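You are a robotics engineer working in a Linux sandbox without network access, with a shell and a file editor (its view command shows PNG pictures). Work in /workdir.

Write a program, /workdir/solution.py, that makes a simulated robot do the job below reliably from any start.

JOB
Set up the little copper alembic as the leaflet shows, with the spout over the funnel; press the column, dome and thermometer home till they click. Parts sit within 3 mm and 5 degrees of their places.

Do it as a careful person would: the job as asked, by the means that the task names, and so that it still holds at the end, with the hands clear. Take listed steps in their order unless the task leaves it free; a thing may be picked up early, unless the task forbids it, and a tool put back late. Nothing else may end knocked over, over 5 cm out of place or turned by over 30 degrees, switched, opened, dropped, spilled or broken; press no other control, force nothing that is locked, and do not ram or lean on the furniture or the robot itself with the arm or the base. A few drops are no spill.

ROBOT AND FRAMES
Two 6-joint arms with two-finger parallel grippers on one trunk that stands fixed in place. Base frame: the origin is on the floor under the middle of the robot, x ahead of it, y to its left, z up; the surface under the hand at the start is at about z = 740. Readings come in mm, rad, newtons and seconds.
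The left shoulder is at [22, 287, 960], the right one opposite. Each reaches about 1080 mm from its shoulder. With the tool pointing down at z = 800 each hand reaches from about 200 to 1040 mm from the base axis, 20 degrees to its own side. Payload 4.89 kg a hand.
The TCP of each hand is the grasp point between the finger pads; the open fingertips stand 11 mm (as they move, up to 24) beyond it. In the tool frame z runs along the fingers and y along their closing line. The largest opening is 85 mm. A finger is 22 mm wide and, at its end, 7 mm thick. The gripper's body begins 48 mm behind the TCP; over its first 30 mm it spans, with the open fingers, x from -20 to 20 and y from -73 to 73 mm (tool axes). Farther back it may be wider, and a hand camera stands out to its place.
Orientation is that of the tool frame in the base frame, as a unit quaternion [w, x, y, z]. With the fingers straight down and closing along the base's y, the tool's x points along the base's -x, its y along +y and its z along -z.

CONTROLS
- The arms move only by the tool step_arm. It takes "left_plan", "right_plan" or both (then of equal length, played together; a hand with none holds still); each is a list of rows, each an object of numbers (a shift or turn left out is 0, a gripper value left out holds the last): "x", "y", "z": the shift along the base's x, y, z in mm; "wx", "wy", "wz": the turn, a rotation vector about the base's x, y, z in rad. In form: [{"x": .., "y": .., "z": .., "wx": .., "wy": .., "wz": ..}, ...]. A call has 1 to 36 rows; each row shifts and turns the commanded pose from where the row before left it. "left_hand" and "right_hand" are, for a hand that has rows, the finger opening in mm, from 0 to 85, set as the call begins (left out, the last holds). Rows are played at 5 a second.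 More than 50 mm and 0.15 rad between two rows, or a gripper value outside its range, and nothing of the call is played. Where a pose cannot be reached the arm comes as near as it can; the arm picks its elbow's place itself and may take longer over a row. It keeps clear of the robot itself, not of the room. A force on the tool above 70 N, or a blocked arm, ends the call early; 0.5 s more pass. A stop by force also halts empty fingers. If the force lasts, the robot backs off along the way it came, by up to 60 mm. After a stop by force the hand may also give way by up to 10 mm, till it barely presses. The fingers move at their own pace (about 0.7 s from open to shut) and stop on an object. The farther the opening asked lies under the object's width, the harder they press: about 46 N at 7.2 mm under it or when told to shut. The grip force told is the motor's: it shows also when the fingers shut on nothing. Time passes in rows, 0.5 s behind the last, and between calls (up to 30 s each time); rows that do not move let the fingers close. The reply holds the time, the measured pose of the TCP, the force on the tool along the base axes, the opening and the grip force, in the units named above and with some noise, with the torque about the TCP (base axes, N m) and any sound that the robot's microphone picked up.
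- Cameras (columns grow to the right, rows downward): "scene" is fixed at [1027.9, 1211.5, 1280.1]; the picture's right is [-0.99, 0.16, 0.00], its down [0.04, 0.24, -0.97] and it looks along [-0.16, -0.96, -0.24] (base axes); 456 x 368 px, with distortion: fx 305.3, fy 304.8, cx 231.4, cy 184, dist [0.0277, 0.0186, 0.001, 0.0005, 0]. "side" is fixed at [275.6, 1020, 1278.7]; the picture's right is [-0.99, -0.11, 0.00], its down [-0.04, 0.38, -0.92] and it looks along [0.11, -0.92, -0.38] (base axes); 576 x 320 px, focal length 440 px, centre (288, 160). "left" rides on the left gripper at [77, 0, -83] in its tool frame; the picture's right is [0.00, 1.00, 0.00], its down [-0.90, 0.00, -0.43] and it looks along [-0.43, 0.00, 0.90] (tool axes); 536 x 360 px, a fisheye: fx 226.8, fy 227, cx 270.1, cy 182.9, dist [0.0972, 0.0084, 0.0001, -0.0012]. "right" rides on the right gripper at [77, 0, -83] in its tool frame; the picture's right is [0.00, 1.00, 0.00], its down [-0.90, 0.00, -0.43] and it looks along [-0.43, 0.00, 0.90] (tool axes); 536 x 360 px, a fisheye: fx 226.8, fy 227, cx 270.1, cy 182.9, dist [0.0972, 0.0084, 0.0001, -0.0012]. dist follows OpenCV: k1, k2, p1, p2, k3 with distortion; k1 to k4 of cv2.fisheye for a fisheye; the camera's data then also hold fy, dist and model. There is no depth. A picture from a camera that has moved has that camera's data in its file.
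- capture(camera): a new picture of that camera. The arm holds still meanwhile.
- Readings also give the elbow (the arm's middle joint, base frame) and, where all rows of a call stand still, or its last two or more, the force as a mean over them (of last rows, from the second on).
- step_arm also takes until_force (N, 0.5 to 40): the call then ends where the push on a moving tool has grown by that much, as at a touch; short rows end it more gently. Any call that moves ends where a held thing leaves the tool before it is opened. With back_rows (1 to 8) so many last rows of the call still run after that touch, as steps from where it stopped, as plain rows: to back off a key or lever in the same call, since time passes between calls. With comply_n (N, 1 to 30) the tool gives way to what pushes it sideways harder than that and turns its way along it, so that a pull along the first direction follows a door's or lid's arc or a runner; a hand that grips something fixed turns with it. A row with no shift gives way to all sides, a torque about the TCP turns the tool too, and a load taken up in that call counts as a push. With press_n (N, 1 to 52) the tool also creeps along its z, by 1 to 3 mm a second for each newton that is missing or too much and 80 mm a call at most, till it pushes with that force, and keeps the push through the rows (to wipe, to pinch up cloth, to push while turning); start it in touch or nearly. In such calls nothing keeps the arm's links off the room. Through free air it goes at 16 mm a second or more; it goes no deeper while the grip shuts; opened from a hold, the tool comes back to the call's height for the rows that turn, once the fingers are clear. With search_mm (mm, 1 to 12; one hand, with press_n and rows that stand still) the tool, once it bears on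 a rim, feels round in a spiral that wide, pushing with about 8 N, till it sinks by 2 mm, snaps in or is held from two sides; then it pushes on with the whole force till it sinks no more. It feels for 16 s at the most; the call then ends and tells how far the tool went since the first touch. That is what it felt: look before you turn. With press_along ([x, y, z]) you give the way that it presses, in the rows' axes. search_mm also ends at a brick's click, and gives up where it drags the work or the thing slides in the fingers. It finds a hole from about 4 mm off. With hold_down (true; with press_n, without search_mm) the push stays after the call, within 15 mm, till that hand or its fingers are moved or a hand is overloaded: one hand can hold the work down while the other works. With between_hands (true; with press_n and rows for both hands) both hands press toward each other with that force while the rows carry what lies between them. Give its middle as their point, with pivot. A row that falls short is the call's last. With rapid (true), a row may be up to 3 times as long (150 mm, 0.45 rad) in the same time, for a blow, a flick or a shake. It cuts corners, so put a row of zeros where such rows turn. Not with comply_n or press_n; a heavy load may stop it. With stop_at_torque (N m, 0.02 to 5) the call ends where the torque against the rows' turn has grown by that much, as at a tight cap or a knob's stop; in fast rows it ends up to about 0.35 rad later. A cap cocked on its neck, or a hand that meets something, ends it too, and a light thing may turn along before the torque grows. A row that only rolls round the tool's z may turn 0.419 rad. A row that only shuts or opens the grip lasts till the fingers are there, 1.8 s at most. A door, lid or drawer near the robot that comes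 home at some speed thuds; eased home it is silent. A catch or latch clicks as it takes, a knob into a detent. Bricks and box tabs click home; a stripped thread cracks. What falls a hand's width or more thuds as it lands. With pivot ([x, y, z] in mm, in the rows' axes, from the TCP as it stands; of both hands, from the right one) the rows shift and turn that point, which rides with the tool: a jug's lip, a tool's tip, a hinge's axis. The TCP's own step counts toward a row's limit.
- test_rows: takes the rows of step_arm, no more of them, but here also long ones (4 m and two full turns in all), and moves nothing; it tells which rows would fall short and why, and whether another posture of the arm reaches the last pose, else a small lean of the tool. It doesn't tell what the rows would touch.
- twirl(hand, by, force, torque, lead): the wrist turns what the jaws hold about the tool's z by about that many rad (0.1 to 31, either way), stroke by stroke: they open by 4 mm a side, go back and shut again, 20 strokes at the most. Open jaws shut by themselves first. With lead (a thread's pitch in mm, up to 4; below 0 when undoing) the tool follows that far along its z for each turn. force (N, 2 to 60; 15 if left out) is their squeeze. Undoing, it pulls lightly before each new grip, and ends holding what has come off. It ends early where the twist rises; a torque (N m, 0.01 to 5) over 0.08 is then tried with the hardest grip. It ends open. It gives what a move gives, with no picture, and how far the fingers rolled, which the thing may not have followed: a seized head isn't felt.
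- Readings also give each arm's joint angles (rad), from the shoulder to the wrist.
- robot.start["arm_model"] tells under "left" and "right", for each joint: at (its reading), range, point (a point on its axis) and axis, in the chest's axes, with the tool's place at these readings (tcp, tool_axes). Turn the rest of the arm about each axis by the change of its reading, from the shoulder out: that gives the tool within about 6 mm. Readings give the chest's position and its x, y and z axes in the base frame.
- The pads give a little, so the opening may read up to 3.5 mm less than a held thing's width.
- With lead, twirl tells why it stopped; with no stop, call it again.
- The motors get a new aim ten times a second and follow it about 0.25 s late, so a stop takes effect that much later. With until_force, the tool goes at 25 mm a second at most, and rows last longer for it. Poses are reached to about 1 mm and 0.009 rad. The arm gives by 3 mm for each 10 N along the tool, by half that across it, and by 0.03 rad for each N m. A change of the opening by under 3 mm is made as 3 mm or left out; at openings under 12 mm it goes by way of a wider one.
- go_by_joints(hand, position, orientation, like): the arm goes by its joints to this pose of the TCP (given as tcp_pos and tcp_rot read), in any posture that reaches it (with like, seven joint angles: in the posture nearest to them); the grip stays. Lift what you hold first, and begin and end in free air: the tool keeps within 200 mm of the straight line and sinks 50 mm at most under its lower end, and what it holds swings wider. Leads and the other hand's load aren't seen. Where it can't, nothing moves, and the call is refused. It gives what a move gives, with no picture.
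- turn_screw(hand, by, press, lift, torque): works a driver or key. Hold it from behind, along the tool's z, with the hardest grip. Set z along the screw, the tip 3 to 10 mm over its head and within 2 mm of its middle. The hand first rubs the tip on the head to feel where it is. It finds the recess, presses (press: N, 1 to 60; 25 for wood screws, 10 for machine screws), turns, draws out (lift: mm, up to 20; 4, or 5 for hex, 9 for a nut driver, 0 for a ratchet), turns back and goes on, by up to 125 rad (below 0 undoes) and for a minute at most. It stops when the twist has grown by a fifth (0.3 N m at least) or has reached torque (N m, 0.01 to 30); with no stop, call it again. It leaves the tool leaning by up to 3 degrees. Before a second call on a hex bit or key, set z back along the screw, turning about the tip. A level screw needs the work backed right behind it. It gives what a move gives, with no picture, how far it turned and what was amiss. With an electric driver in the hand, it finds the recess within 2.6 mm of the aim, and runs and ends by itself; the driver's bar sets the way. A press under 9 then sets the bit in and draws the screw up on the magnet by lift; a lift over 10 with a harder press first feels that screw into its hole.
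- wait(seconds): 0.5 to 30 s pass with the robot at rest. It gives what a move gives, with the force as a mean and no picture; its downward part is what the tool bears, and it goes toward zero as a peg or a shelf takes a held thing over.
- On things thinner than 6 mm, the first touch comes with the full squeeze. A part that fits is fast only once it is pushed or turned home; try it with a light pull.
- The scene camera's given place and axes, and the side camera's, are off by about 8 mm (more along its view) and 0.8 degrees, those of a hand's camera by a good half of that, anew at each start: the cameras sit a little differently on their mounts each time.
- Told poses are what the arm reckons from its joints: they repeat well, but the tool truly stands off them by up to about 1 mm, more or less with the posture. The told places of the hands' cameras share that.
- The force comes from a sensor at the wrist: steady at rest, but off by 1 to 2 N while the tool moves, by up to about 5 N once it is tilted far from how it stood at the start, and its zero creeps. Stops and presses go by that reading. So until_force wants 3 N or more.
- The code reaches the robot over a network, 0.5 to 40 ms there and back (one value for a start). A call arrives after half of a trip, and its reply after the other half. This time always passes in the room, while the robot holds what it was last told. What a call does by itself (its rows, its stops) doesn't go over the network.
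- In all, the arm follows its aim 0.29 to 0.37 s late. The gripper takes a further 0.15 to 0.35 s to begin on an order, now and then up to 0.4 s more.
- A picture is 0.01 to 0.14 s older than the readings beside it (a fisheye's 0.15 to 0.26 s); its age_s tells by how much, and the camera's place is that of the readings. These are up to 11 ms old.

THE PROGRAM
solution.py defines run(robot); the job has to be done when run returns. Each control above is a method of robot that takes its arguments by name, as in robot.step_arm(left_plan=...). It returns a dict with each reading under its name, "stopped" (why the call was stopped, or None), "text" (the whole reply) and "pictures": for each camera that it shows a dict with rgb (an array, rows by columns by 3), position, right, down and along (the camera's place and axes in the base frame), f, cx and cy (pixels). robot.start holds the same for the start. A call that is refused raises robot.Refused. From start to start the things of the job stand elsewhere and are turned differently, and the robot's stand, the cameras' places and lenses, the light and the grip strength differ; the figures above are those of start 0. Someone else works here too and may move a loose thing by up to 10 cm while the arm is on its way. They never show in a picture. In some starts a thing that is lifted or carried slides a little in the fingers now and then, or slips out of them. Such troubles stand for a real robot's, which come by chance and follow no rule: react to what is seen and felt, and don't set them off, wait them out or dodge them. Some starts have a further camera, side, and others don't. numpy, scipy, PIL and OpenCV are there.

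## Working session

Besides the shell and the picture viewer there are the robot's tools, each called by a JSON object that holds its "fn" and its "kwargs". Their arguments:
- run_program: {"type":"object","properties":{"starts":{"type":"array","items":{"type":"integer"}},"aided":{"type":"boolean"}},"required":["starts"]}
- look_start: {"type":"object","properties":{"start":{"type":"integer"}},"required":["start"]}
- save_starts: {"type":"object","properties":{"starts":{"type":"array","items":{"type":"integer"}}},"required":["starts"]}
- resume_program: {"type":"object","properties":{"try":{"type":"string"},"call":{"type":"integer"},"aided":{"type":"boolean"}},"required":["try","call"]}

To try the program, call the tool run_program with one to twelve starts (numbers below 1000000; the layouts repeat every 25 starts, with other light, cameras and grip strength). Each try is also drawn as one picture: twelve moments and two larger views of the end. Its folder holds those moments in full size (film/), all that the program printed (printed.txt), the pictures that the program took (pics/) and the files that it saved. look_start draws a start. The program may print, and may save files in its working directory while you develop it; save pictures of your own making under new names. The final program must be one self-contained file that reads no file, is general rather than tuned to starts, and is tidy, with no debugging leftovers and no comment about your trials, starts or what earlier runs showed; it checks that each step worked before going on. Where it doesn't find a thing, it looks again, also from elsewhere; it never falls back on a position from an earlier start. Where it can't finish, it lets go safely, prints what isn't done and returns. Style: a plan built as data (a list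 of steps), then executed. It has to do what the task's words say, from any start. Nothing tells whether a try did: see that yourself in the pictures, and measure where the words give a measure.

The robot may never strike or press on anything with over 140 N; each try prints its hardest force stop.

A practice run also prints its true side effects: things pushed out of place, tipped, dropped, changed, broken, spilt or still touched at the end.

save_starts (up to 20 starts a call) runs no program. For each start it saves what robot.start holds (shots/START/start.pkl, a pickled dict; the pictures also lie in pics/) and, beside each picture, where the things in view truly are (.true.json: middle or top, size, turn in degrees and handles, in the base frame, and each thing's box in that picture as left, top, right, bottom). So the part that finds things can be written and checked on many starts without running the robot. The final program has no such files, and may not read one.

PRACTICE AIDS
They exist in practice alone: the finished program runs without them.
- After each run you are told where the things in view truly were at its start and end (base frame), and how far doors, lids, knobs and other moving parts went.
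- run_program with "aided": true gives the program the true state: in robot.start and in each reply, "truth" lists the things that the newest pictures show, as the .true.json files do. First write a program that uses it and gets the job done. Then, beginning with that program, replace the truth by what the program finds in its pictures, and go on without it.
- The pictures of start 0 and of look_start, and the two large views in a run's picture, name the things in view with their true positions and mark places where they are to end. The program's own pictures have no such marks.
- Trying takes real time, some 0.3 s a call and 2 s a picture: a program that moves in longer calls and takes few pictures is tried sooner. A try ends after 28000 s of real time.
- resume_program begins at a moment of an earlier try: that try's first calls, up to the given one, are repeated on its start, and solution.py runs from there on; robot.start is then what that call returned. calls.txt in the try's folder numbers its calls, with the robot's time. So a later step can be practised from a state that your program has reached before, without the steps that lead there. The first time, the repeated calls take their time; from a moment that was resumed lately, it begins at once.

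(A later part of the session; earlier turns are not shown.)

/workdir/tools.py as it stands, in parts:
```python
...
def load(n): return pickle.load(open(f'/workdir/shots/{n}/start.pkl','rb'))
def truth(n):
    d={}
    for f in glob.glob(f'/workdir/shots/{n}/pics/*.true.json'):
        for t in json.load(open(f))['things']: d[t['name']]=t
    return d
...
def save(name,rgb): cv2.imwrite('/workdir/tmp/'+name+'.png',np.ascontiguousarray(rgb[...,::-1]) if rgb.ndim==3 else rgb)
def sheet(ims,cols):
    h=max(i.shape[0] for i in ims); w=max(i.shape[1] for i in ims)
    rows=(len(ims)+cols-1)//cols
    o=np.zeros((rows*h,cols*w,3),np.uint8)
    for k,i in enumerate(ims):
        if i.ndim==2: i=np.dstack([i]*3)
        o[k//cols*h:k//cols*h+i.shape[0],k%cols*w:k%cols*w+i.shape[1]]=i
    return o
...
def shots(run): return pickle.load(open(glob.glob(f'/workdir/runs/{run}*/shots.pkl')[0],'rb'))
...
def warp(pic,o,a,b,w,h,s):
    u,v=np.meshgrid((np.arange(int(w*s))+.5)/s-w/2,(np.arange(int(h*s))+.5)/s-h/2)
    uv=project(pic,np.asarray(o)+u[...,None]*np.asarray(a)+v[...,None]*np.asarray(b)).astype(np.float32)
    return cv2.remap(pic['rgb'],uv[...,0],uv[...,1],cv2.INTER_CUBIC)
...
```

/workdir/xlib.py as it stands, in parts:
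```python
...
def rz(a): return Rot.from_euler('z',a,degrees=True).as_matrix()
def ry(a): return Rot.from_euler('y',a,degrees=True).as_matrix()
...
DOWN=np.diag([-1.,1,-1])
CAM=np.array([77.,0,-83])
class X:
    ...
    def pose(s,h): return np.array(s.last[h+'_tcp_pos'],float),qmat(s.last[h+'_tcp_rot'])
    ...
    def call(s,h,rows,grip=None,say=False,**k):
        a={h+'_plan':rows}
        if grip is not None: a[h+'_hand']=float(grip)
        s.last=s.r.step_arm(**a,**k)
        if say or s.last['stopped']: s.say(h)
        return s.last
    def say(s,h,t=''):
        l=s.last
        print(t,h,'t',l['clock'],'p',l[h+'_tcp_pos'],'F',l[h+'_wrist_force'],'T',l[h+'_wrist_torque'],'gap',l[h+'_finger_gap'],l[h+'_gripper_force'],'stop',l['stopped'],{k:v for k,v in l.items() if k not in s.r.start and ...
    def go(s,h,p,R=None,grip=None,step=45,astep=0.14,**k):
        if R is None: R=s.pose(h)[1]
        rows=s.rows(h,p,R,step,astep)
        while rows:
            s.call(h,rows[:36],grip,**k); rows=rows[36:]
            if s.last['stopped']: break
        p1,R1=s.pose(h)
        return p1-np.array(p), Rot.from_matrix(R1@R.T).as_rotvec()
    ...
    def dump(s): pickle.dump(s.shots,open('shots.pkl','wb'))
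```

```bash
cd /workdir; sed -e 's/{.*//' runs/005_start8/printed.txt | cut -c1-200; python3 -c "
from tools import *
S=shots('005')
print([(i,p['tag']) for i,p in enumerate(S)][::3])
save('a',sheet([p['rgb'] for p in S if 'own' in p['tag']],3))
"
```

```text
spirit burner left t 14.6 p [629.1, 106.5, 762.0] F [-2.0, 0.1, 4.0] T [0.03, -0.12, 0.01] gap 44.1 38.6 stop None 
 held left t 20.9 p [560.6, -39.9, 1059.6] F [-0.7, 0.0, -1.0] T [0.0, -0.11, 0.0] gap 44.1 38.7 stop None 
iron trivet left t 67.1 p [312.6, 248.4, 812.1] F [-0.2, -0.3, 0.1] T [0.09, -0.11, 0.01] gap 7.2 48.7 stop None 
 held left t 75.0 p [560.8, -39.7, 1060.5] F [-0.5, -0.4, -1.3] T [-0.03, -0.07, -0.01] gap 7.2 48.9 stop None 
still pot left t 110.5 p [447.4, 258.4, 836.4] F [0.7, -0.2, 2.8] T [0.19, -0.09, -0.01] gap 71.6 24.7 stop None 
 held left t 118.2 p [559.8, -40.7, 1059.1] F [-1.1, 0.2, -3.3] T [-0.04, -0.15, -0.01] gap 71.6 23.4 stop None 
herb sieve left t 159.0 p [281.0, -1.1, 794.2] F [-0.7, -0.8, 0.8] T [0.11, -0.11, 0.0] gap 13.7 41.5 stop None 
 held left t 165.0 p [560.7, -40.6, 1060.4] F [-0.8, 0.3, -0.7] T [-0.07, -0.12, -0.01] gap 13.7 41.1 stop None 
still column left t 205.6 p [434.6, 115.1, 798.0] F [-0.8, -0.4, -0.1] T [0.02, -0.06, -0.02] gap 69.9 18.9 stop None 
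 held left t 211.4 p [560.4, -40.6, 1060.6] F [0.0, -0.4, -0.7] T [0.04, 0.0, -0.01] gap 69.9 18.9 stop None 
onion dome left t 253.1 p [314.7, 107.1, 846.9] F [-0.5, -0.1, -0.1] T [0.04, -0.05, 0.01] gap 20.7 39.5 stop None 
 held left t 259.5 p [560.1, -40.0, 1059.4] F [-0.7, -0.6, -1.9] T [0.06, -0.1, -0.01] gap 20.7 48.2 stop None 
cooler stand left t 300.1 p [621.8, -84.4, 846.3] F [-0.4, 0.1, 0.1] T [0.02, -0.05, -0.01] gap 73.5 38.2 stop None 
 held left t 304.9 p [560.8, -41.0, 1059.7] F [-0.7, -0.2, -3.9] T [0.02, -0.13, -0.02] gap 73.5 38.5 stop None 
coil cooler right t 345.5 p [396.7, -122.1, 1032.5] F [-0.5, -1.6, -0.5] T [0.04, -0.11, 0.19] gap 58.3 0.1 stop None 
 held right t 352.8 p [560.3, -39.2, 1059.2] F [-0.3, 0.4, 0.0] T [-0.09, -0.07, 0.01] gap 58.3 0.0 stop None 
little flask right t 401.2 p [339.1, -318.2, 789.2] F [0.0, -0.1, 0.2] T [0.02, -0.02, 0.01] gap 43.1 29.1 stop None 
 right t 402.9 p [339.3, -318.3, 813.2] F [0.2, 0.5, 0.0] T [-0.09, -0.01, 0.0] gap 36.5 0.1 stop stopped in row 3 (right hand): the held thing left the tool; the commanded pose is now the measured on
 held right t 410.0 p [560.1, -39.4, 1060.1] F [-0.4, 0.3, -0.1] T [-0.07, -0.08, 0.01] gap 36.9 0.1 stop None 
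 right t 442.0 p [341.7, -318.3, 811.7] F [0.3, -0.1, 7.7] T [0.06, -0.12, 0.01] gap 34.8 4.3 stop stopped in row 4 (right hand): the force on the tool passed its limit at 74 N (the readings are from 
little funnel right t 454.2 p [322.6, -418.2, 801.9] F [-0.7, 0.0, 3.1] T [0.06, -0.03, 0.01] gap 40.9 37.9 stop None 
 held right t 461.0 p [559.9, -40.2, 1060.6] F [-0.1, -0.3, -0.5] T [0.04, -0.03, 0.0] gap 40.9 37.8 stop None 
still thermometer right t 502.9 p [256.7, -399.3, 944.9] F [0.0, 0.2, -0.2] T [-0.03, -0.04, 0.01] gap 23.6 0.1 stop None 
 held right t 509.3 p [560.3, -39.1, 1060.0] F [-0.3, 0.3, -0.1] T [-0.05, -0.08, 0.0] gap 23.6 0.0 stop None 
[(0, 'spirit burner'), (3, 'spirit burner'), (6, 'iron trivet own'), (9, 'still pot'), (12, 'herb sieve'), (15, 'herb sieve'), (18, 'still column'), (21, 'still column own'), (24, 'onion dome'), (27, 'cooler stand'), (30, 'cooler stand'), (33, 'coil cooler'), (36, 'coil cooler own'), (39, 'little flask'), (42, 'little funnel'), (45, 'little funnel'), (48, 'still thermometer'), (51, 'still thermometer own')]
```

View /workdir/tmp/a.png

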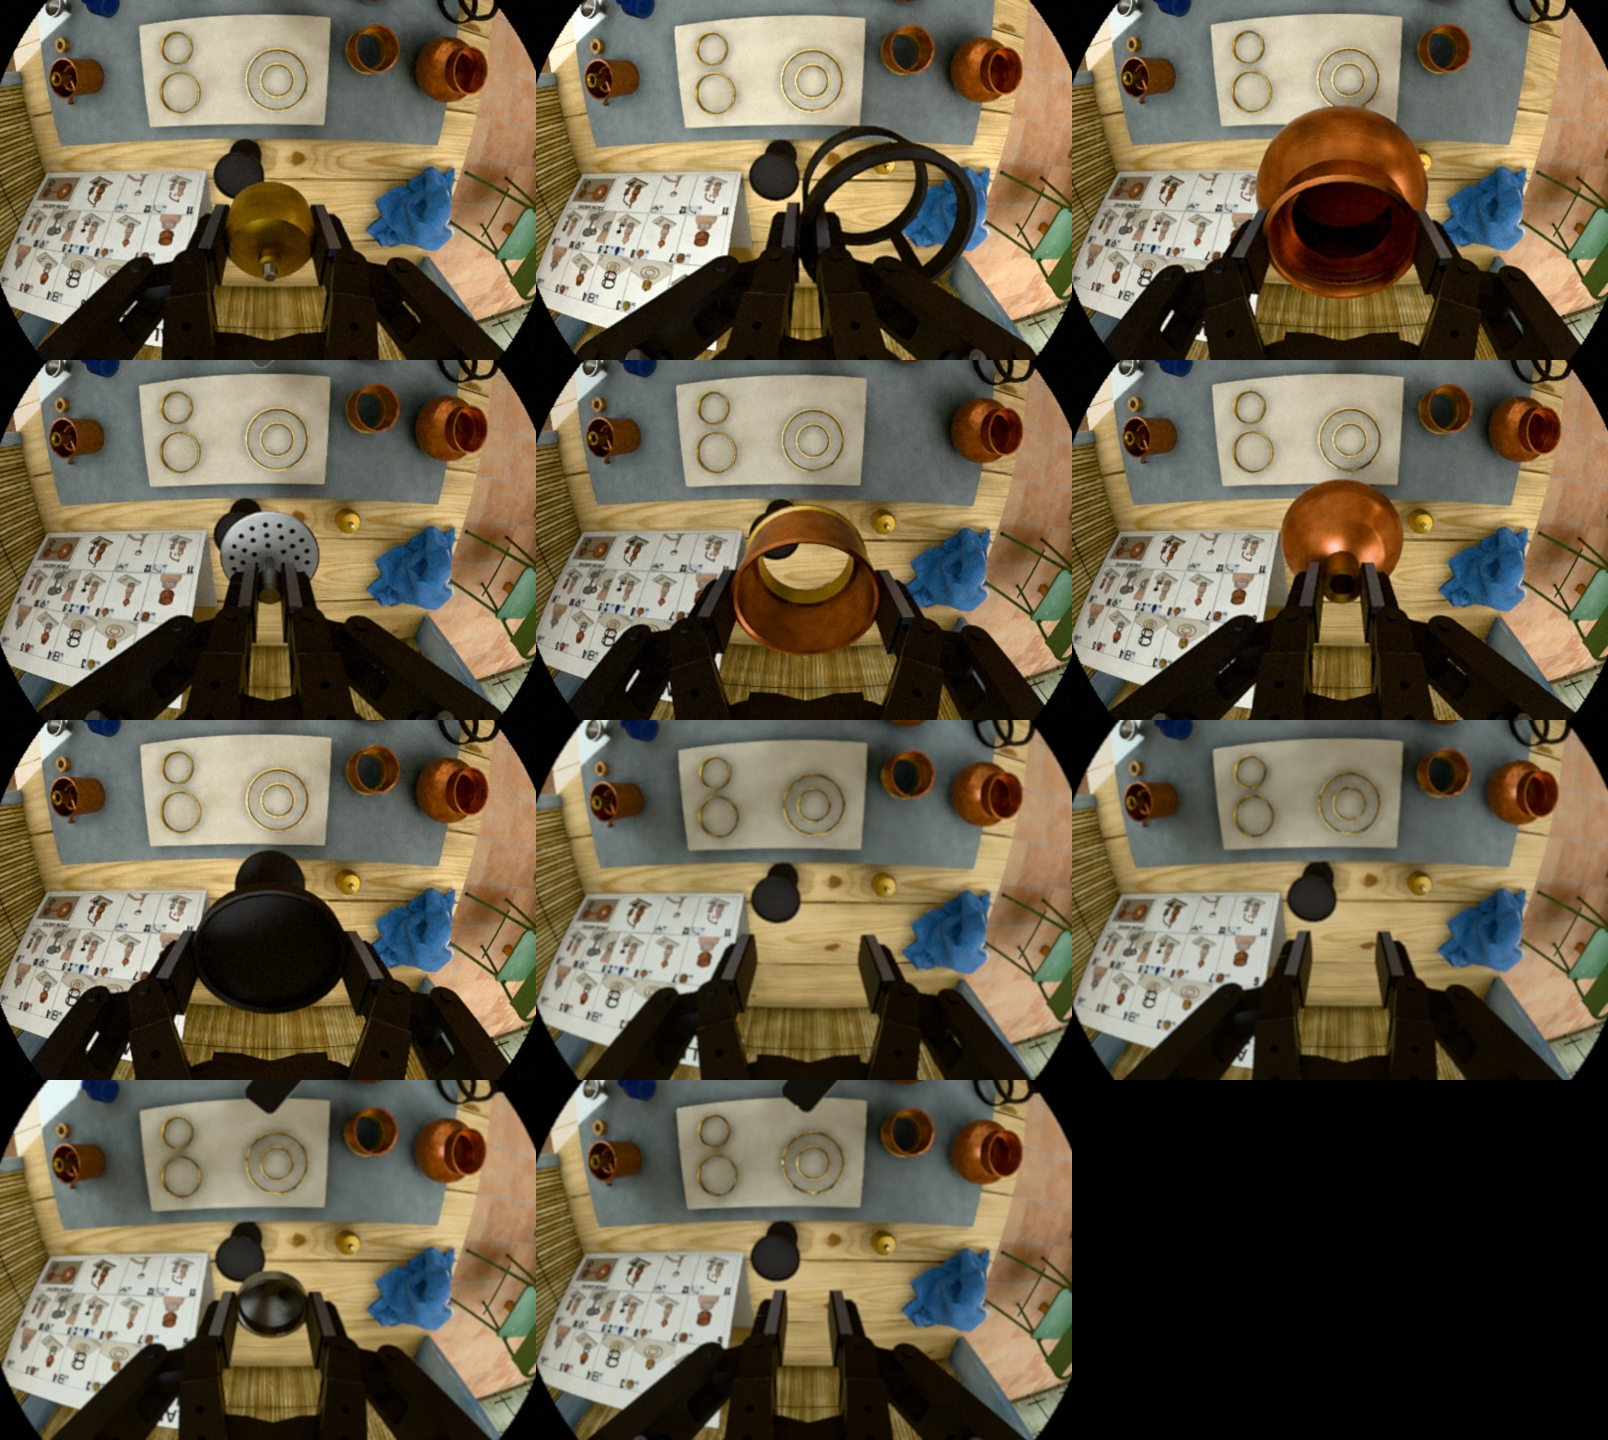

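```bash
cd /workdir; cat >> tools.py <<'E'
def qmat(q): return Rot.from_quat([q[1],q[2],q[3],q[0]]).as_matrix()
def gridview(p,foot,w,h,s,z0=-10,gain=1.0,gamma=0.7):
    "view onto the vertical plane through foot, ticks every 10mm"
    foot=np.array(foot,float); d=foot-p['position']; d[2]=0; d/=np.linalg.norm(d); a=np.cross(d,[0,0,1.]); b=np.array([0,0,-1.])
    im=warp(p,foot+[0,0,z0+h/2],a,b,w,h,s); im=(255*np.clip(gain*im/255.,0,1)**gamma).astype(np.uint8)
    for x in range(-int(w/2)//10*10+10,int(w/2),10):
        for z in range(z0//10*10+10,z0+h,10):
            cv2.circle(im,(int((x+w/2)*s),int((z0+h-z)*s)),1,(0,255,255) if x and z%50 else (255,0,0),-1)
    return im
E
python3 -c "
from tools import *
S=shots('005')
G={'spirit burner':(20,70,60),'iron trivet':(62,130,90),'still pot':(86,130,115),'herb sieve':(44,80,60),'still column':(48,100,75),'onion dome':(97,110,110),'cooler stand':(106,110,130),'little funnel':(52,70,60)}
ims=[]
for k,(dz,w,h) in G.items():
    L=[p for p in S if p['tag']==k]
    for p in ([L[0]] if k=='iron trivet' else [L[1]]):
        hand='left' if p['cam']=='right' else 'right'
        f=np.array(p['read'][hand+'_tcp_pos'])-[0,0,dz]
        if k=='iron trivet': f+=[0,41.5,0]
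        s=450/max(w,h); ims.append(gridview(p,f,w,h,s)); print(k,s,p['position']-f)
save('a',sheet(ims,4))
"
```

```text
Traceback (most recent call last):
  File "<string>", line 10, in <module>
    f=np.array(p['read'][hand+'_tcp_pos'])-[0,0,dz]
               ~~~~~~~~~^^^^^^^^^^^^^^^^^
KeyError: 'left_tcp_pos'
```

View /workdir/tmp/a.png

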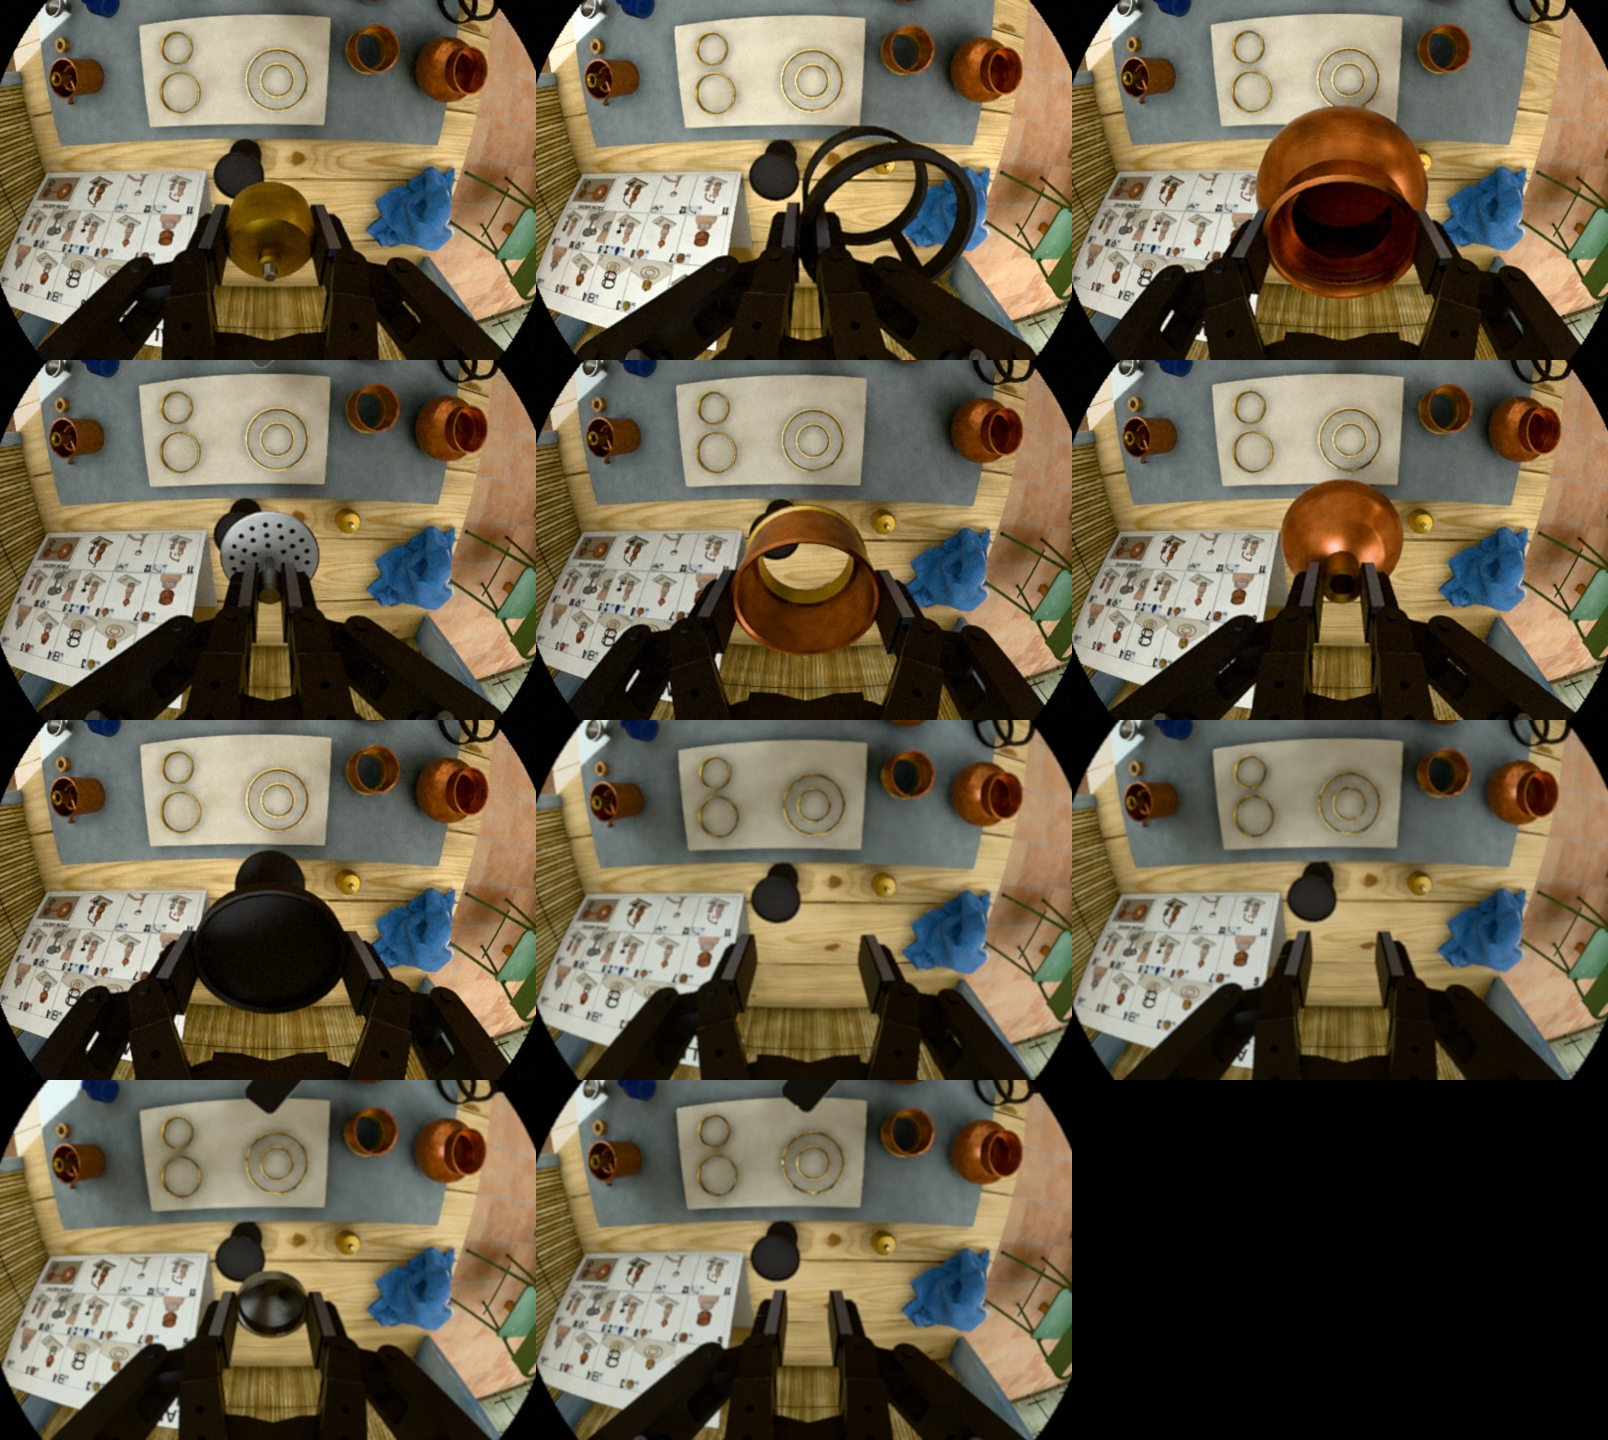

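```bash
cd /workdir; rm -f tmp/a.png; python3 -c "
from tools import *
S=shots('005'); print(S[0]['read'].keys(), S[0]['read']['text'])
G={'spirit burner':(21,70,60),'iron trivet':(62,130,90),'still pot':(86,130,115),'herb sieve':(44,80,60),'still column':(48,100,75),'onion dome':(97,110,110),'cooler stand':(106,110,130),'little funnel':(52,70,60)}
ims=[]
for k,(dz,w,h) in G.items():
    L=[p for p in S if p['tag']==k]
    for p in ([L[0]] if k=='iron trivet' else [L[1]]):
        f=np.array([560,-40,1060.])-[0,0,dz]
        if k=='iron trivet': f+=[0,41.5,0]
        s=450/max(w,h); ims.append(gridview(p,f,w,h,s)); print(k,s,p['position']-f)
save('a',sheet(ims,4))
"
```

```text
dict_keys(['stopped', 'text', 'taken', 'truth']) taken
spirit burner 6.428571428571429 [-91.  -77.1  33.2]
iron trivet 3.4615384615384617 [-131.1 -107.9   45.2]
still pot 3.4615384615384617 [-129.  -108.9   59.3]
herb sieve 5.625 [-91.8 -76.4  30.1]
still column 4.5 [-106.   -89.8   38.7]
onion dome 4.090909090909091 [-114.4  -95.8   56.3]
cooler stand 3.4615384615384617 [-122.  -102.    67.7]
little funnel 6.428571428571429 [-82.9  69.8  32.2]
```

View /workdir/tmp/a.png

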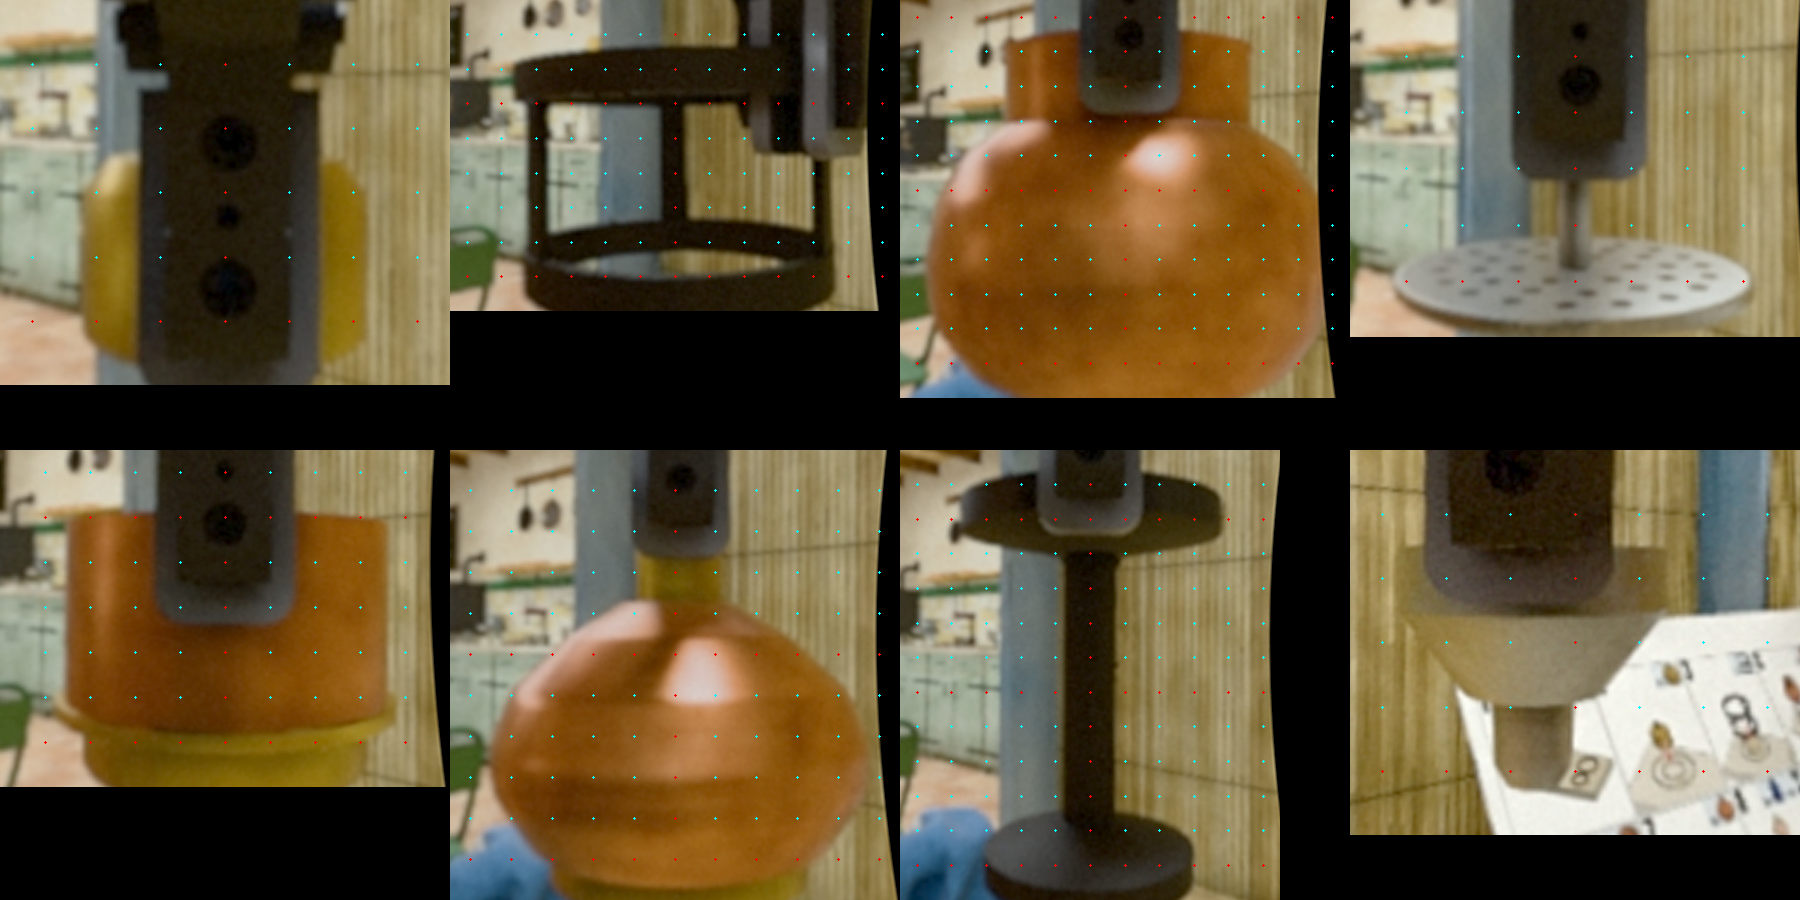

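```bash
cd /workdir
cat > xk.py <<'E'
def ik(h,p,R):
    M=np.diag([1,-1. if h=='left' else 1,1]); p=M@p; R=M@R@M
    a=R[:,2]; W=p-242*a-np.array([60,-420,960.])
    q0=np.arctan2(W[1],W[0])-np.arcsin(134/np.hypot(W[0],W[1]))
    u=np.array([np.cos(q0),np.sin(q0),0]); n=np.array([-u[1],u[0],0])
    q5=np.arccos(a@n); phi=np.arctan2(-a@u,-a[2]); d=np.cos(phi)*u-np.sin(phi)*np.array([0,0,1.])
    w=W-100*d; s,z=w@u,w[2]; q3=np.arccos((s*s+z*z-425**2-392**2)/(2*425*392))
    q1=np.arctan2(s,z)-np.arctan2(392*np.sin(q3),425+392*np.cos(q3))
    q6=np.arctan2(np.cross(-d,R[:,0])@a,-d@R[:,0])
    return np.array([q0,q1,q3,q1+q3-phi,q5,q6])
def fk(h,q):
    q0,q1,q3,q4,q5,q6=q; Z=np.array([0,0,1.]); u=np.array([np.cos(q0),np.sin(q0),0]); n=np.array([-u[1],u[0],0]); phi=q1+q3-q4
    d=np.cos(phi)*u-np.sin(phi)*Z; a=np.cos(q5)*n+np.sin(q5)*(-np.cos(phi)*Z-np.sin(phi)*u)
    p=np.array([60,-420,960.])+134*n+425*(np.sin(q1)*u+np.cos(q1)*Z)+392*(np.sin(q1+q3)*u+np.cos(q1+q3)*Z)+100*d+242*a
    x=-d*np.cos(q6)+np.cross(a,-d)*np.sin(q6); R=np.array([x,np.cross(a,x),a]).T
    M=np.diag([1,-1. if h=='left' else 1,1]); return M@p,M@R@M
def goj(s,h,p,R,grip=None):
    p=np.array(p,float); p0,R0=s.pose(h); qa,qb=ik(h,p0,R0),ik(h,p,R)
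    assert np.isfinite(qb).all(),(h,p)
    for n in range(1,200):
        P=[fk(h,q) for q in np.linspace(qa,qb,n+1)]
        D=np.array([np.r_[b[0]-a[0],Rot.from_matrix(b[1]@a[1].T).as_rotvec()] for a,b in zip(P,P[1:])])
        if np.linalg.norm(D[:,:3],axis=1).max()<45 and np.linalg.norm(D[:,3:],axis=1).max()<.14: break
    rows=[dict(zip(('x','y','z','wx','wy','wz'),map(float,d))) for d in D]+[{},{}]
    while rows:
        s.call(h,rows[:36],grip); rows=rows[36:]
        if s.last['stopped']: break
    if np.linalg.norm(s.pose(h)[0]-p)>4: print('SHORT',h,p,s.pose(h)[0],np.round(qb,2),s.last['text'][-300:])
X.goj=goj
def shot(s,h,tag=''):
    r=s.r.capture(camera=h); pic=dict(r['pictures'][h]); pic['tag']=tag; pic['cam']=h; pic['read']={k:v for k,v in s.last.items() if k not in('pictures','text','arm_model')}
    if 'truth' in r: pic['truth']=r['truth']
    s.shots.append(pic); return pic
X.shot=shot
E
cat > e4.py <<'E'
G=[('spirit burner','left',22,44,120),('still pot','left',4,72,170),('herb sieve','left',-6,12,120),
('still column','left',4,70,140),('onion dome','left',-10,20,150),('cooler stand','left',0,74,160),
('coil cooler','right',14,66,160),('little flask','right',22,44,130),('little funnel','right',-10,41,110),('still thermometer','left',-14,32,110),('swan neck','right',4,12,200)]
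def run(robot):
    x=X(robot)
    T={t['name']:t for t in robot.start['truth']}
    park={'left':[400,450,1100],'right':[380,-380,1100]}
    x.goj('left',park['left'],DOWN); x.goj('right',park['right'],DOWN)
    slab=np.array(T['stone slab']['centre'])+[15,0,10]
    for h in('left','right'):
        sg=1 if h=='right' else -1
        for yaw,tilt,d in ((0,25.6,230),(0,-10,260),(80*sg,0,240),(-80*sg,10,240),(150*sg,30,240),(30*sg,45,200),(-30*sg,0,330)):
            R=rz(yaw)@ry(tilt)@DOWN; look=R@np.array([-0.3,0,0.954]); p=slab-look*d-R@CAM
            x.goj(h,p,R); x.shot(h,'cal')
        p=np.array([480,-100,1000.])
        x.goj(h,p,DOWN)
        for i in range(4):
            print(h,np.round(x.pose(h)[0]-p,2),np.round(Rot.from_matrix(x.pose(h)[1]@DOWN.T).as_rotvec(),4)); x.go(h,p,DOWN)
        x.goj(h,park[h],DOWN)
    S=np.array([520,-100,1080.])
    def viewer(o,mid,dist,tilt=85,back=0):
        sg=1 if o=='right' else -1
        Rv=rz(40*sg)@ry(-tilt)@rz(-90*sg)@DOWN
        return mid-Rv[:,2]*(dist+back)-Rv@CAM,Rv
    x.goj('left',S,DOWN)
    for yw,g in((40,85),(-50,85),(40,30),(130,0)):
        x.goj('right',*viewer('right',S+[0,0,70],260)); x.goj('left',S,rz(yw)@DOWN,grip=g); x.call('left',[{}]*4); x.shot('right','gripper'); x.shot('left','fingers')
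    x.goj('right',park['right'],DOWN); x.goj('left',park['left'],DOWN,grip=85)
    last=None
    for name,h,dz,w,dist in G:
        o='right' if h=='left' else 'left'; sg=1 if o=='right' else -1
        t=T[name]; c=np.array(t['centre']); top=t['foot_top_z'][1]; yaw=0
        if name=='coil cooler': c=c-20.5*np.array([np.cos(np.radians(t['yaw']-90)),np.sin(np.radians(t['yaw']-90)),0])
        g=np.array([c[0],c[1],top-dz])
        if name=='swan neck':
            for dd in(200,260):
                x.goj('left',*viewer('left',c+[0,0,60],dd,60)); x.shot('left','neck rest')
            x.goj('left',park['left'],DOWN)
            yaw=90; g=g+[0,35,0]
        if name=='still thermometer': yaw=-60
        R=rz(yaw)@DOWN
        if h!=last:
            x.goj(o,park[o],DOWN); x.goj(h,park[h],DOWN); last=h
        x.goj(h,[g[0],g[1],990],R,grip=min(85,w+25)); x.go(h,g+[0,0,40],R); x.call(h,[{}]*2); x.shot(h,name+' before'); x.go(h,g,R,step=10); x.go(h,g,R)
        x.call(h,[{}]*6,grip=max(0,w-14)); x.say(h,name); x.shot(h,name+' shut')
        x.go(h,g+[0,0,30],R,step=10); x.go(h,[g[0],g[1],1010],R)
        if x.last[h+'_gripper_force']<5: x.call(h,[{}]*4,grip=85); continue
        x.goj(h,S,DOWN); x.say(h,' held'); x.shot(h,name+' own')
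        mid=S+[0,0,t['centre'][2]-g[2]]
        x.goj(o,*viewer(o,mid,dist,back=60))
        for yw,dzv in ((40*sg,0),(40*sg,50),(-50*sg,10),(-5*sg,-30)):
            x.goj(h,S+[0,0,dzv],rz(yw)@DOWN)
            x.goj(o,*viewer(o,mid,dist)); x.shot(o,name); x.shot(h,name+' own')
            x.goj(o,*viewer(o,mid,dist,back=60))
        x.goj(o,park[o],DOWN)
        x.goj(h,[g[0],g[1],1010],R); x.go(h,g+[0,0,15],R); x.go(h,g+[0,0,0.5],R,step=5)
        x.call(h,[{}]*5,grip=min(85,w+20)); x.go(h,g+[0,0,30],R,step=10); x.go(h,[g[0],g[1],1010],R)
    x.dump()
E
sed -i "s/,{k:v for k,v in l.items() if k not in s.r.start and k!='truth'})/,{k:v for k,v in l.items() if k not in s.r.start and k!='truth' and 'allow' not in k and 'stop' not in k and 'mean' not in k})/" xlib.py
cat xlib.py xk.py e4.py > solution.py; python3 -c "
from solution import *
import pickle
s=pickle.load(open('shots/0/start.pkl','rb'))
for h in('left','right'):
    q=ik(h,np.array(s[h+'_tcp_pos']),qmat(s[h+'_tcp_rot'])); print(q.round(3),s[h+'_joint angles'],fk(h,q)[0])
q=ik('right',np.array([500,-100,1000.]),rz(40)@ry(-85)@rz(-90)@DOWN); print(q)
q=ik('right',np.array([500,-100,1000.]),rz(40)@ry(-85)@rz(90)@DOWN); print(q,(rz(40)@ry(-85)@rz(-90)@DOWN).round(2))
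"
```

```text
[0.278 0.146 1.701 1.849 1.571 0.28 ] [0.278, 0.147, 0.0, 1.7, 1.848, 1.571, 0.279] [ 542.1  143.3 1031.8]
[-0.127  0.02   1.729  1.75   1.571 -0.127] [-0.127, 0.019, 0.0, 1.73, 1.751, 1.571, -0.129] [ 567.4 -349.9 1073.2]
[0.11738251 0.59146321 2.48499116 4.54298516 0.99254229 1.51366351]
[ 0.11738251  0.59146321  2.48499116  4.54298516  0.99254229 -1.62792914] [[-0.64  0.07  0.76]
 [ 0.77  0.06  0.64]
 [-0.    1.   -0.09]]
```

```bash
cd /workdir; sed -i 's/rz(-90\*sg)@DOWN/rz(90*sg)@DOWN/; s/S=np.array(\[520,-100,1080.\])/S=np.array([680,-20,1090.])/' e4.py; cat xlib.py xk.py e4.py > solution.py; python3 -c "
from solution import *
import pickle, tools
s=pickle.load(open('shots/8/start.pkl','rb')); s['truth']=list(tools.truth(8).values())
class R:
    start=s
    def capture(self,camera): return {'pictures':{camera:{}}}
    def step_arm(self,**k):
        for h in('left','right'):
            for r in k.get(h+'_plan',[]):
                s[h+'_tcp_pos']=np.array(s[h+'_tcp_pos'])+[r.get(a,0) for a in 'xyz']
                M=Rot.from_rotvec([r.get(a,0) for a in('wx','wy','wz')]).as_matrix()@qmat(s[h+'_tcp_rot']); s[h+'_tcp_rot']=np.roll(Rot.from_matrix(M).as_quat(),1)
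            if h+'_plan' in k:
                q=ik(h,s[h+'_tcp_pos'],qmat(s[h+'_tcp_rot']))
                if q[2]>2.6 or q[3]>4.5 or abs(q[5])>3 or not .4<q[4]<2.7: print(h,s[h+'_tcp_pos'].round(),q.round(2))
            s[h+'_gripper_force']=10
        return s
X.say=lambda *a:0; X.dump=lambda s:0
run(R())
" | grep -v '0\. ' | uniq | head -30
```

```text
/workdir/solution.py:45: RuntimeWarning: invalid value encountered in arccos
  w=W-100*d; s,z=w@u,w[2]; q3=np.arccos((s*s+z*z-425**2-392**2)/(2*425*392))
Traceback (most recent call last):
  File "<string>", line 19, in <module>
    run(R())
    ~~~^^^^^
  File "/workdir/solution.py", line 86, in run
    x.goj(h,p,R); x.shot(h,'cal')
    ~~~~~^^^^^^^
  File "/workdir/solution.py", line 57, in goj
    assert np.isfinite(qb).all(),(h,p)
           ~~~~~~~~~~~~~~~~~~~^^
AssertionError: ('left', array([ 566.42407997, -144.12346315,  838.20529573]))
```

```bash
cd /workdir; sed -i 's/(30\*sg,45,200)/(-50*sg,35,210)/' e4.py; cat xlib.py xk.py e4.py > solution.py; cat > tmp/dry.py <<'E'
import sys; sys.path.insert(0,'/workdir')
from solution import *
import pickle, tools
n=int(sys.argv[1])
s=pickle.load(open(f'shots/{n}/start.pkl','rb')); s['truth']=list(tools.truth(n).values())
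class R:
    start=s
    def capture(self,camera): return {'pictures':{camera:{}}}
    def step_arm(self,**k):
        for h in('left','right'):
            for r in k.get(h+'_plan',[]):
                s[h+'_tcp_pos']=np.array(s[h+'_tcp_pos'])+[r.get(a,0) for a in 'xyz']
                M=Rot.from_rotvec([r.get(a,0) for a in('wx','wy','wz')]).as_matrix()@qmat(s[h+'_tcp_rot']); s[h+'_tcp_rot']=np.roll(Rot.from_matrix(M).as_quat(),1)
            if h+'_plan' in k:
                q=ik(h,s[h+'_tcp_pos'],qmat(s[h+'_tcp_rot']))
                if q[2]>2.6 or q[3]>4.5 or abs(q[5])>3 or not .4<q[4]<2.7: print('!',h,s[h+'_tcp_pos'].round(),q.round(2))
            s[h+'_gripper_force']=10
        return s
X.say=lambda *a:0; X.dump=lambda s:0
run(R())
E
python3 tmp/dry.py 8 | grep '!' | uniq | head -30
```

```text
! right [ 339. -318.  830.] [-0.12 -0.19  2.65  2.46  1.57 -0.12]
! right [ 339. -318.  790.] [-0.12 -0.01  2.7   2.69  1.57 -0.12]
! right [ 339. -318.  820.] [-0.12 -0.15  2.67  2.52  1.57 -0.12]
! right [ 339. -318.  805.] [-0.12 -0.08  2.69  2.6   1.57 -0.12]
! right [ 339. -318.  790.] [-0.12 -0.02  2.7   2.69  1.57 -0.12]
! right [ 339. -318.  820.] [-0.12 -0.15  2.67  2.52  1.57 -0.12]
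! right [ 322. -418.  836.] [-0.53 -0.36  2.73  2.37  1.57 -0.53]
! right [ 322. -418.  796.] [-0.53 -0.16  2.79  2.63  1.57 -0.53]
! right [ 322. -418.  826.] [-0.53 -0.32  2.74  2.43  1.57 -0.53]
! right [ 322. -418.  811.] [-0.53 -0.24  2.77  2.52  1.57 -0.53]
! right [ 322. -418.  797.] [-0.53 -0.16  2.79  2.63  1.57 -0.53]
! right [ 322. -418.  826.] [-0.53 -0.32  2.74  2.43  1.57 -0.53]
```

{"fn": "run_program", "kwargs": {"starts": [33], "aided": true}}

```text
start 33: the program ran to its end; ended at 716 s after 460 calls; force stops 0; side effects: none; picture: runs/006_start33/film.png
truly, at the start (base frame, mm): spirit burner middle [629.0, 106.0, 761.0], turned 177.0 degrees; iron trivet middle [312.0, 290.0, 781.0], turned -167.0 degrees; still pot middle [447.0, 258.0, 795.0], turned -12.0 degrees; herb sieve middle [281.0, -1.0, 769.0], turned -173.0 degrees; cooler stand middle [622.0, -85.0, 793.0], turned 103.0 degrees; coil cooler middle [471.0, -391.0, 792.0], turned 39.0 degrees; little flask middle [339.0, -318.0, 781.0], turned -123.0 degrees; little funnel middle [322.0, -418.0, 768.0], turned 90.0 degrees; swan neck middle [305.0, -178.0, 819.0], turned -90.0 degrees; still column middle [435.0, 115.0, 776.0], turned -90.0 degrees; onion dome middle [315.0, 107.0, 793.0], turned -90.0 degrees; still thermometer middle [247.0, -397.0, 754.0], turned 9.0 degrees; stone slab middle [475.0, -100.0, 764.0], turned -90.0 degrees; little blue t-shirt middle [736.0, 283.0, 775.0], its own corners (two of the hem, then the upper outer ends) [[661.0, 284.0, 742.0], [727.0, 290.0, 741.0], [789.0, 191.0, 741.0], [678.0, 365.0, 741.0]], the middle of its top edge [826.0, 260.0, 742.0], 21% lying open; alembic work board middle [420.0, -100.0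, 790.0], turned -90.0 degrees; alembic leaflet middle [749.0, -371.0, 873.0], turned -90.0 degrees
truly, at the end (base frame, mm): spirit burner middle [628.0, 107.0, 761.0], turned 171.0 degrees; iron trivet middle [312.0, 290.0, 781.0], turned -167.0 degrees; still pot middle [449.0, 261.0, 795.0], turned -16.0 degrees; herb sieve middle [280.0, -1.0, 769.0], turned -176.0 degrees; cooler stand middle [621.0, -84.0, 793.0], turned 104.0 degrees; coil cooler middle [501.0, -385.0, 792.0], turned 45.0 degrees; little flask middle [339.0, -318.0, 781.0], turned -123.0 degrees; little funnel middle [322.0, -404.0, 763.0], turned 63.0 degrees; swan neck middle [305.0, -179.0, 819.0], turned -90.0 degrees; still column middle [435.0, 115.0, 776.0], turned -90.0 degrees; onion dome middle [315.0, 107.0, 793.0], turned -90.0 degrees; still thermometer middle [247.0, -397.0, 754.0], turned 9.0 degrees; alembic work board middle [420.0, -100.0, 790.0], turned -90.0 degrees; stone slab middle [475.0, -100.0, 764.0], turned -90.0 degrees
.9 p [679.2, -19.7, 1090.0] F [0.3, -0.2, -0.1] T [0.04, 0.03, -0.02] gap 43.2 46.3 stop None {}
little funnel right t 571.9 p [321.8, -418.2, 803.8] F [1.2, -0.5, 0.4] T [0.07, 0.13, 0.0] gap 40.8 46.7 stop None {}
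 held right t 579.4 p [680.6, -19.5, 1090.3] F [0.2, -0.2, 0.4] T [0.04, 0.01, 0.0] gap 40.8 46.5 stop None {}
 right t 618.0 p [321.7, -417.3, 813.1] F [0.3, 0.7, 1.4] T [-0.06, 0.06, 0.0] gap 26.8 0.4 stop stopped in row 5 (right hand): the held thing left the tool; the commanded pose is now the measured one {}
SHORT left [ 247. -397.  990.] [ 400.4 -289.8 1042.1] [1.19 0.91 0.63 1.54 1.57 0.14] 372, -0.525, 0.0, 2.065, 1.545, 1.538, -0.443]
right_elbow: [-136.0, -336.0, 1328.1]
left joints allow a turn about the tool's z of: [2.967, -2.967]
chest position: [-0.1, 0.2, 960.1]
chest axes: [[1.0, -0.0001, -0.0001], [0.0001, 1.0, -0.0001], [0.0001, 0.0001, 1.0]]
head pan, tilt: [-0.054, 0.998]
still thermometer left t 641.1 p [392.4, -296.0, 1041.8] F [17.8, 24.1, 0.1] T [-2.66, 1.77, 0.37] gap 18.0 0.0 stop None {}
SHORT left [ 177.88592212 -171.85498541  937.5       ] [ 392.2 -296.  1041.5] [ 1.37  0.51  2.18  3.62  2.14 -1.19] ght_joint angles: [-0.358, -0.517, 0.0, 2.058, 1.55, 1.529, -0.382]
right_elbow: [-134.0, -340.0, 1329.1]
left joints allow a turn about the tool's z of: [2.967, -2.967]
chest position: [-0.1, 0.1, 960.1]
chest axes: [[1.0, 0.0, 0.0], [0.0, 1.0, 0.0], [0.0, 0.0, 1.0]]
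head pan, tilt: [-0.054, 0.998]
SHORT left [ 138.08108523 -138.45476146  967.5       ] [ 392.2 -295.9 1041.6] [ 1.45  0.39  2.25  3.54  2.2  -1.14] ght_joint angles: [-0.358, -0.517, 0.0, 2.058, 1.55, 1.529, -0.382]
right_elbow: [-134.0, -340.0, 1329.1]
left joints allow a turn about the tool's z of: [2.967, -2.967]
chest position: [-0.1, 0.1, 960.1]
chest axes: [[1.0, 0.0, 0.0], [0.0, 1.0, 0.0], [0.0, 0.0, 1.0]]
head pan, tilt: [-0.054, 0.998]
SHORT left [ 400.  450. 1100.] [ 393.   444.7 1098.9] [-0.49 -0.43  2.01  1.58  1.57 -0.49] ght_joint angles: [-0.307, -0.485, 0.0, 2.039, 1.55, 1.567, -0.304]
right_elbow: [-126.8, -352.9, 1336.0]
left joints allow a turn about the tool's z of: [2.618, -3.491]
chest position: [-0.1, 0.1, 960.1]
chest axes: [[1.0, 0.0, 0.0], [0.0, 1.0, 0.0], [0.0, 0.0, 1.0]]
head pan, tilt: [-0.054, 0.998]
swan neck right t 667.1 p [305.4, -143.0, 882.9] F [0.5, 0.1, 0.4] T [0.03, 0.04, 0.03] gap 11.6 46.4 stop None {}
 held right t 673.4 p [680.4, -20.4, 1089.6] F [0.0, 0.5, -1.3] T [-0.08, -0.04, -0.01] gap 11.6 46.5 stop None {}
```

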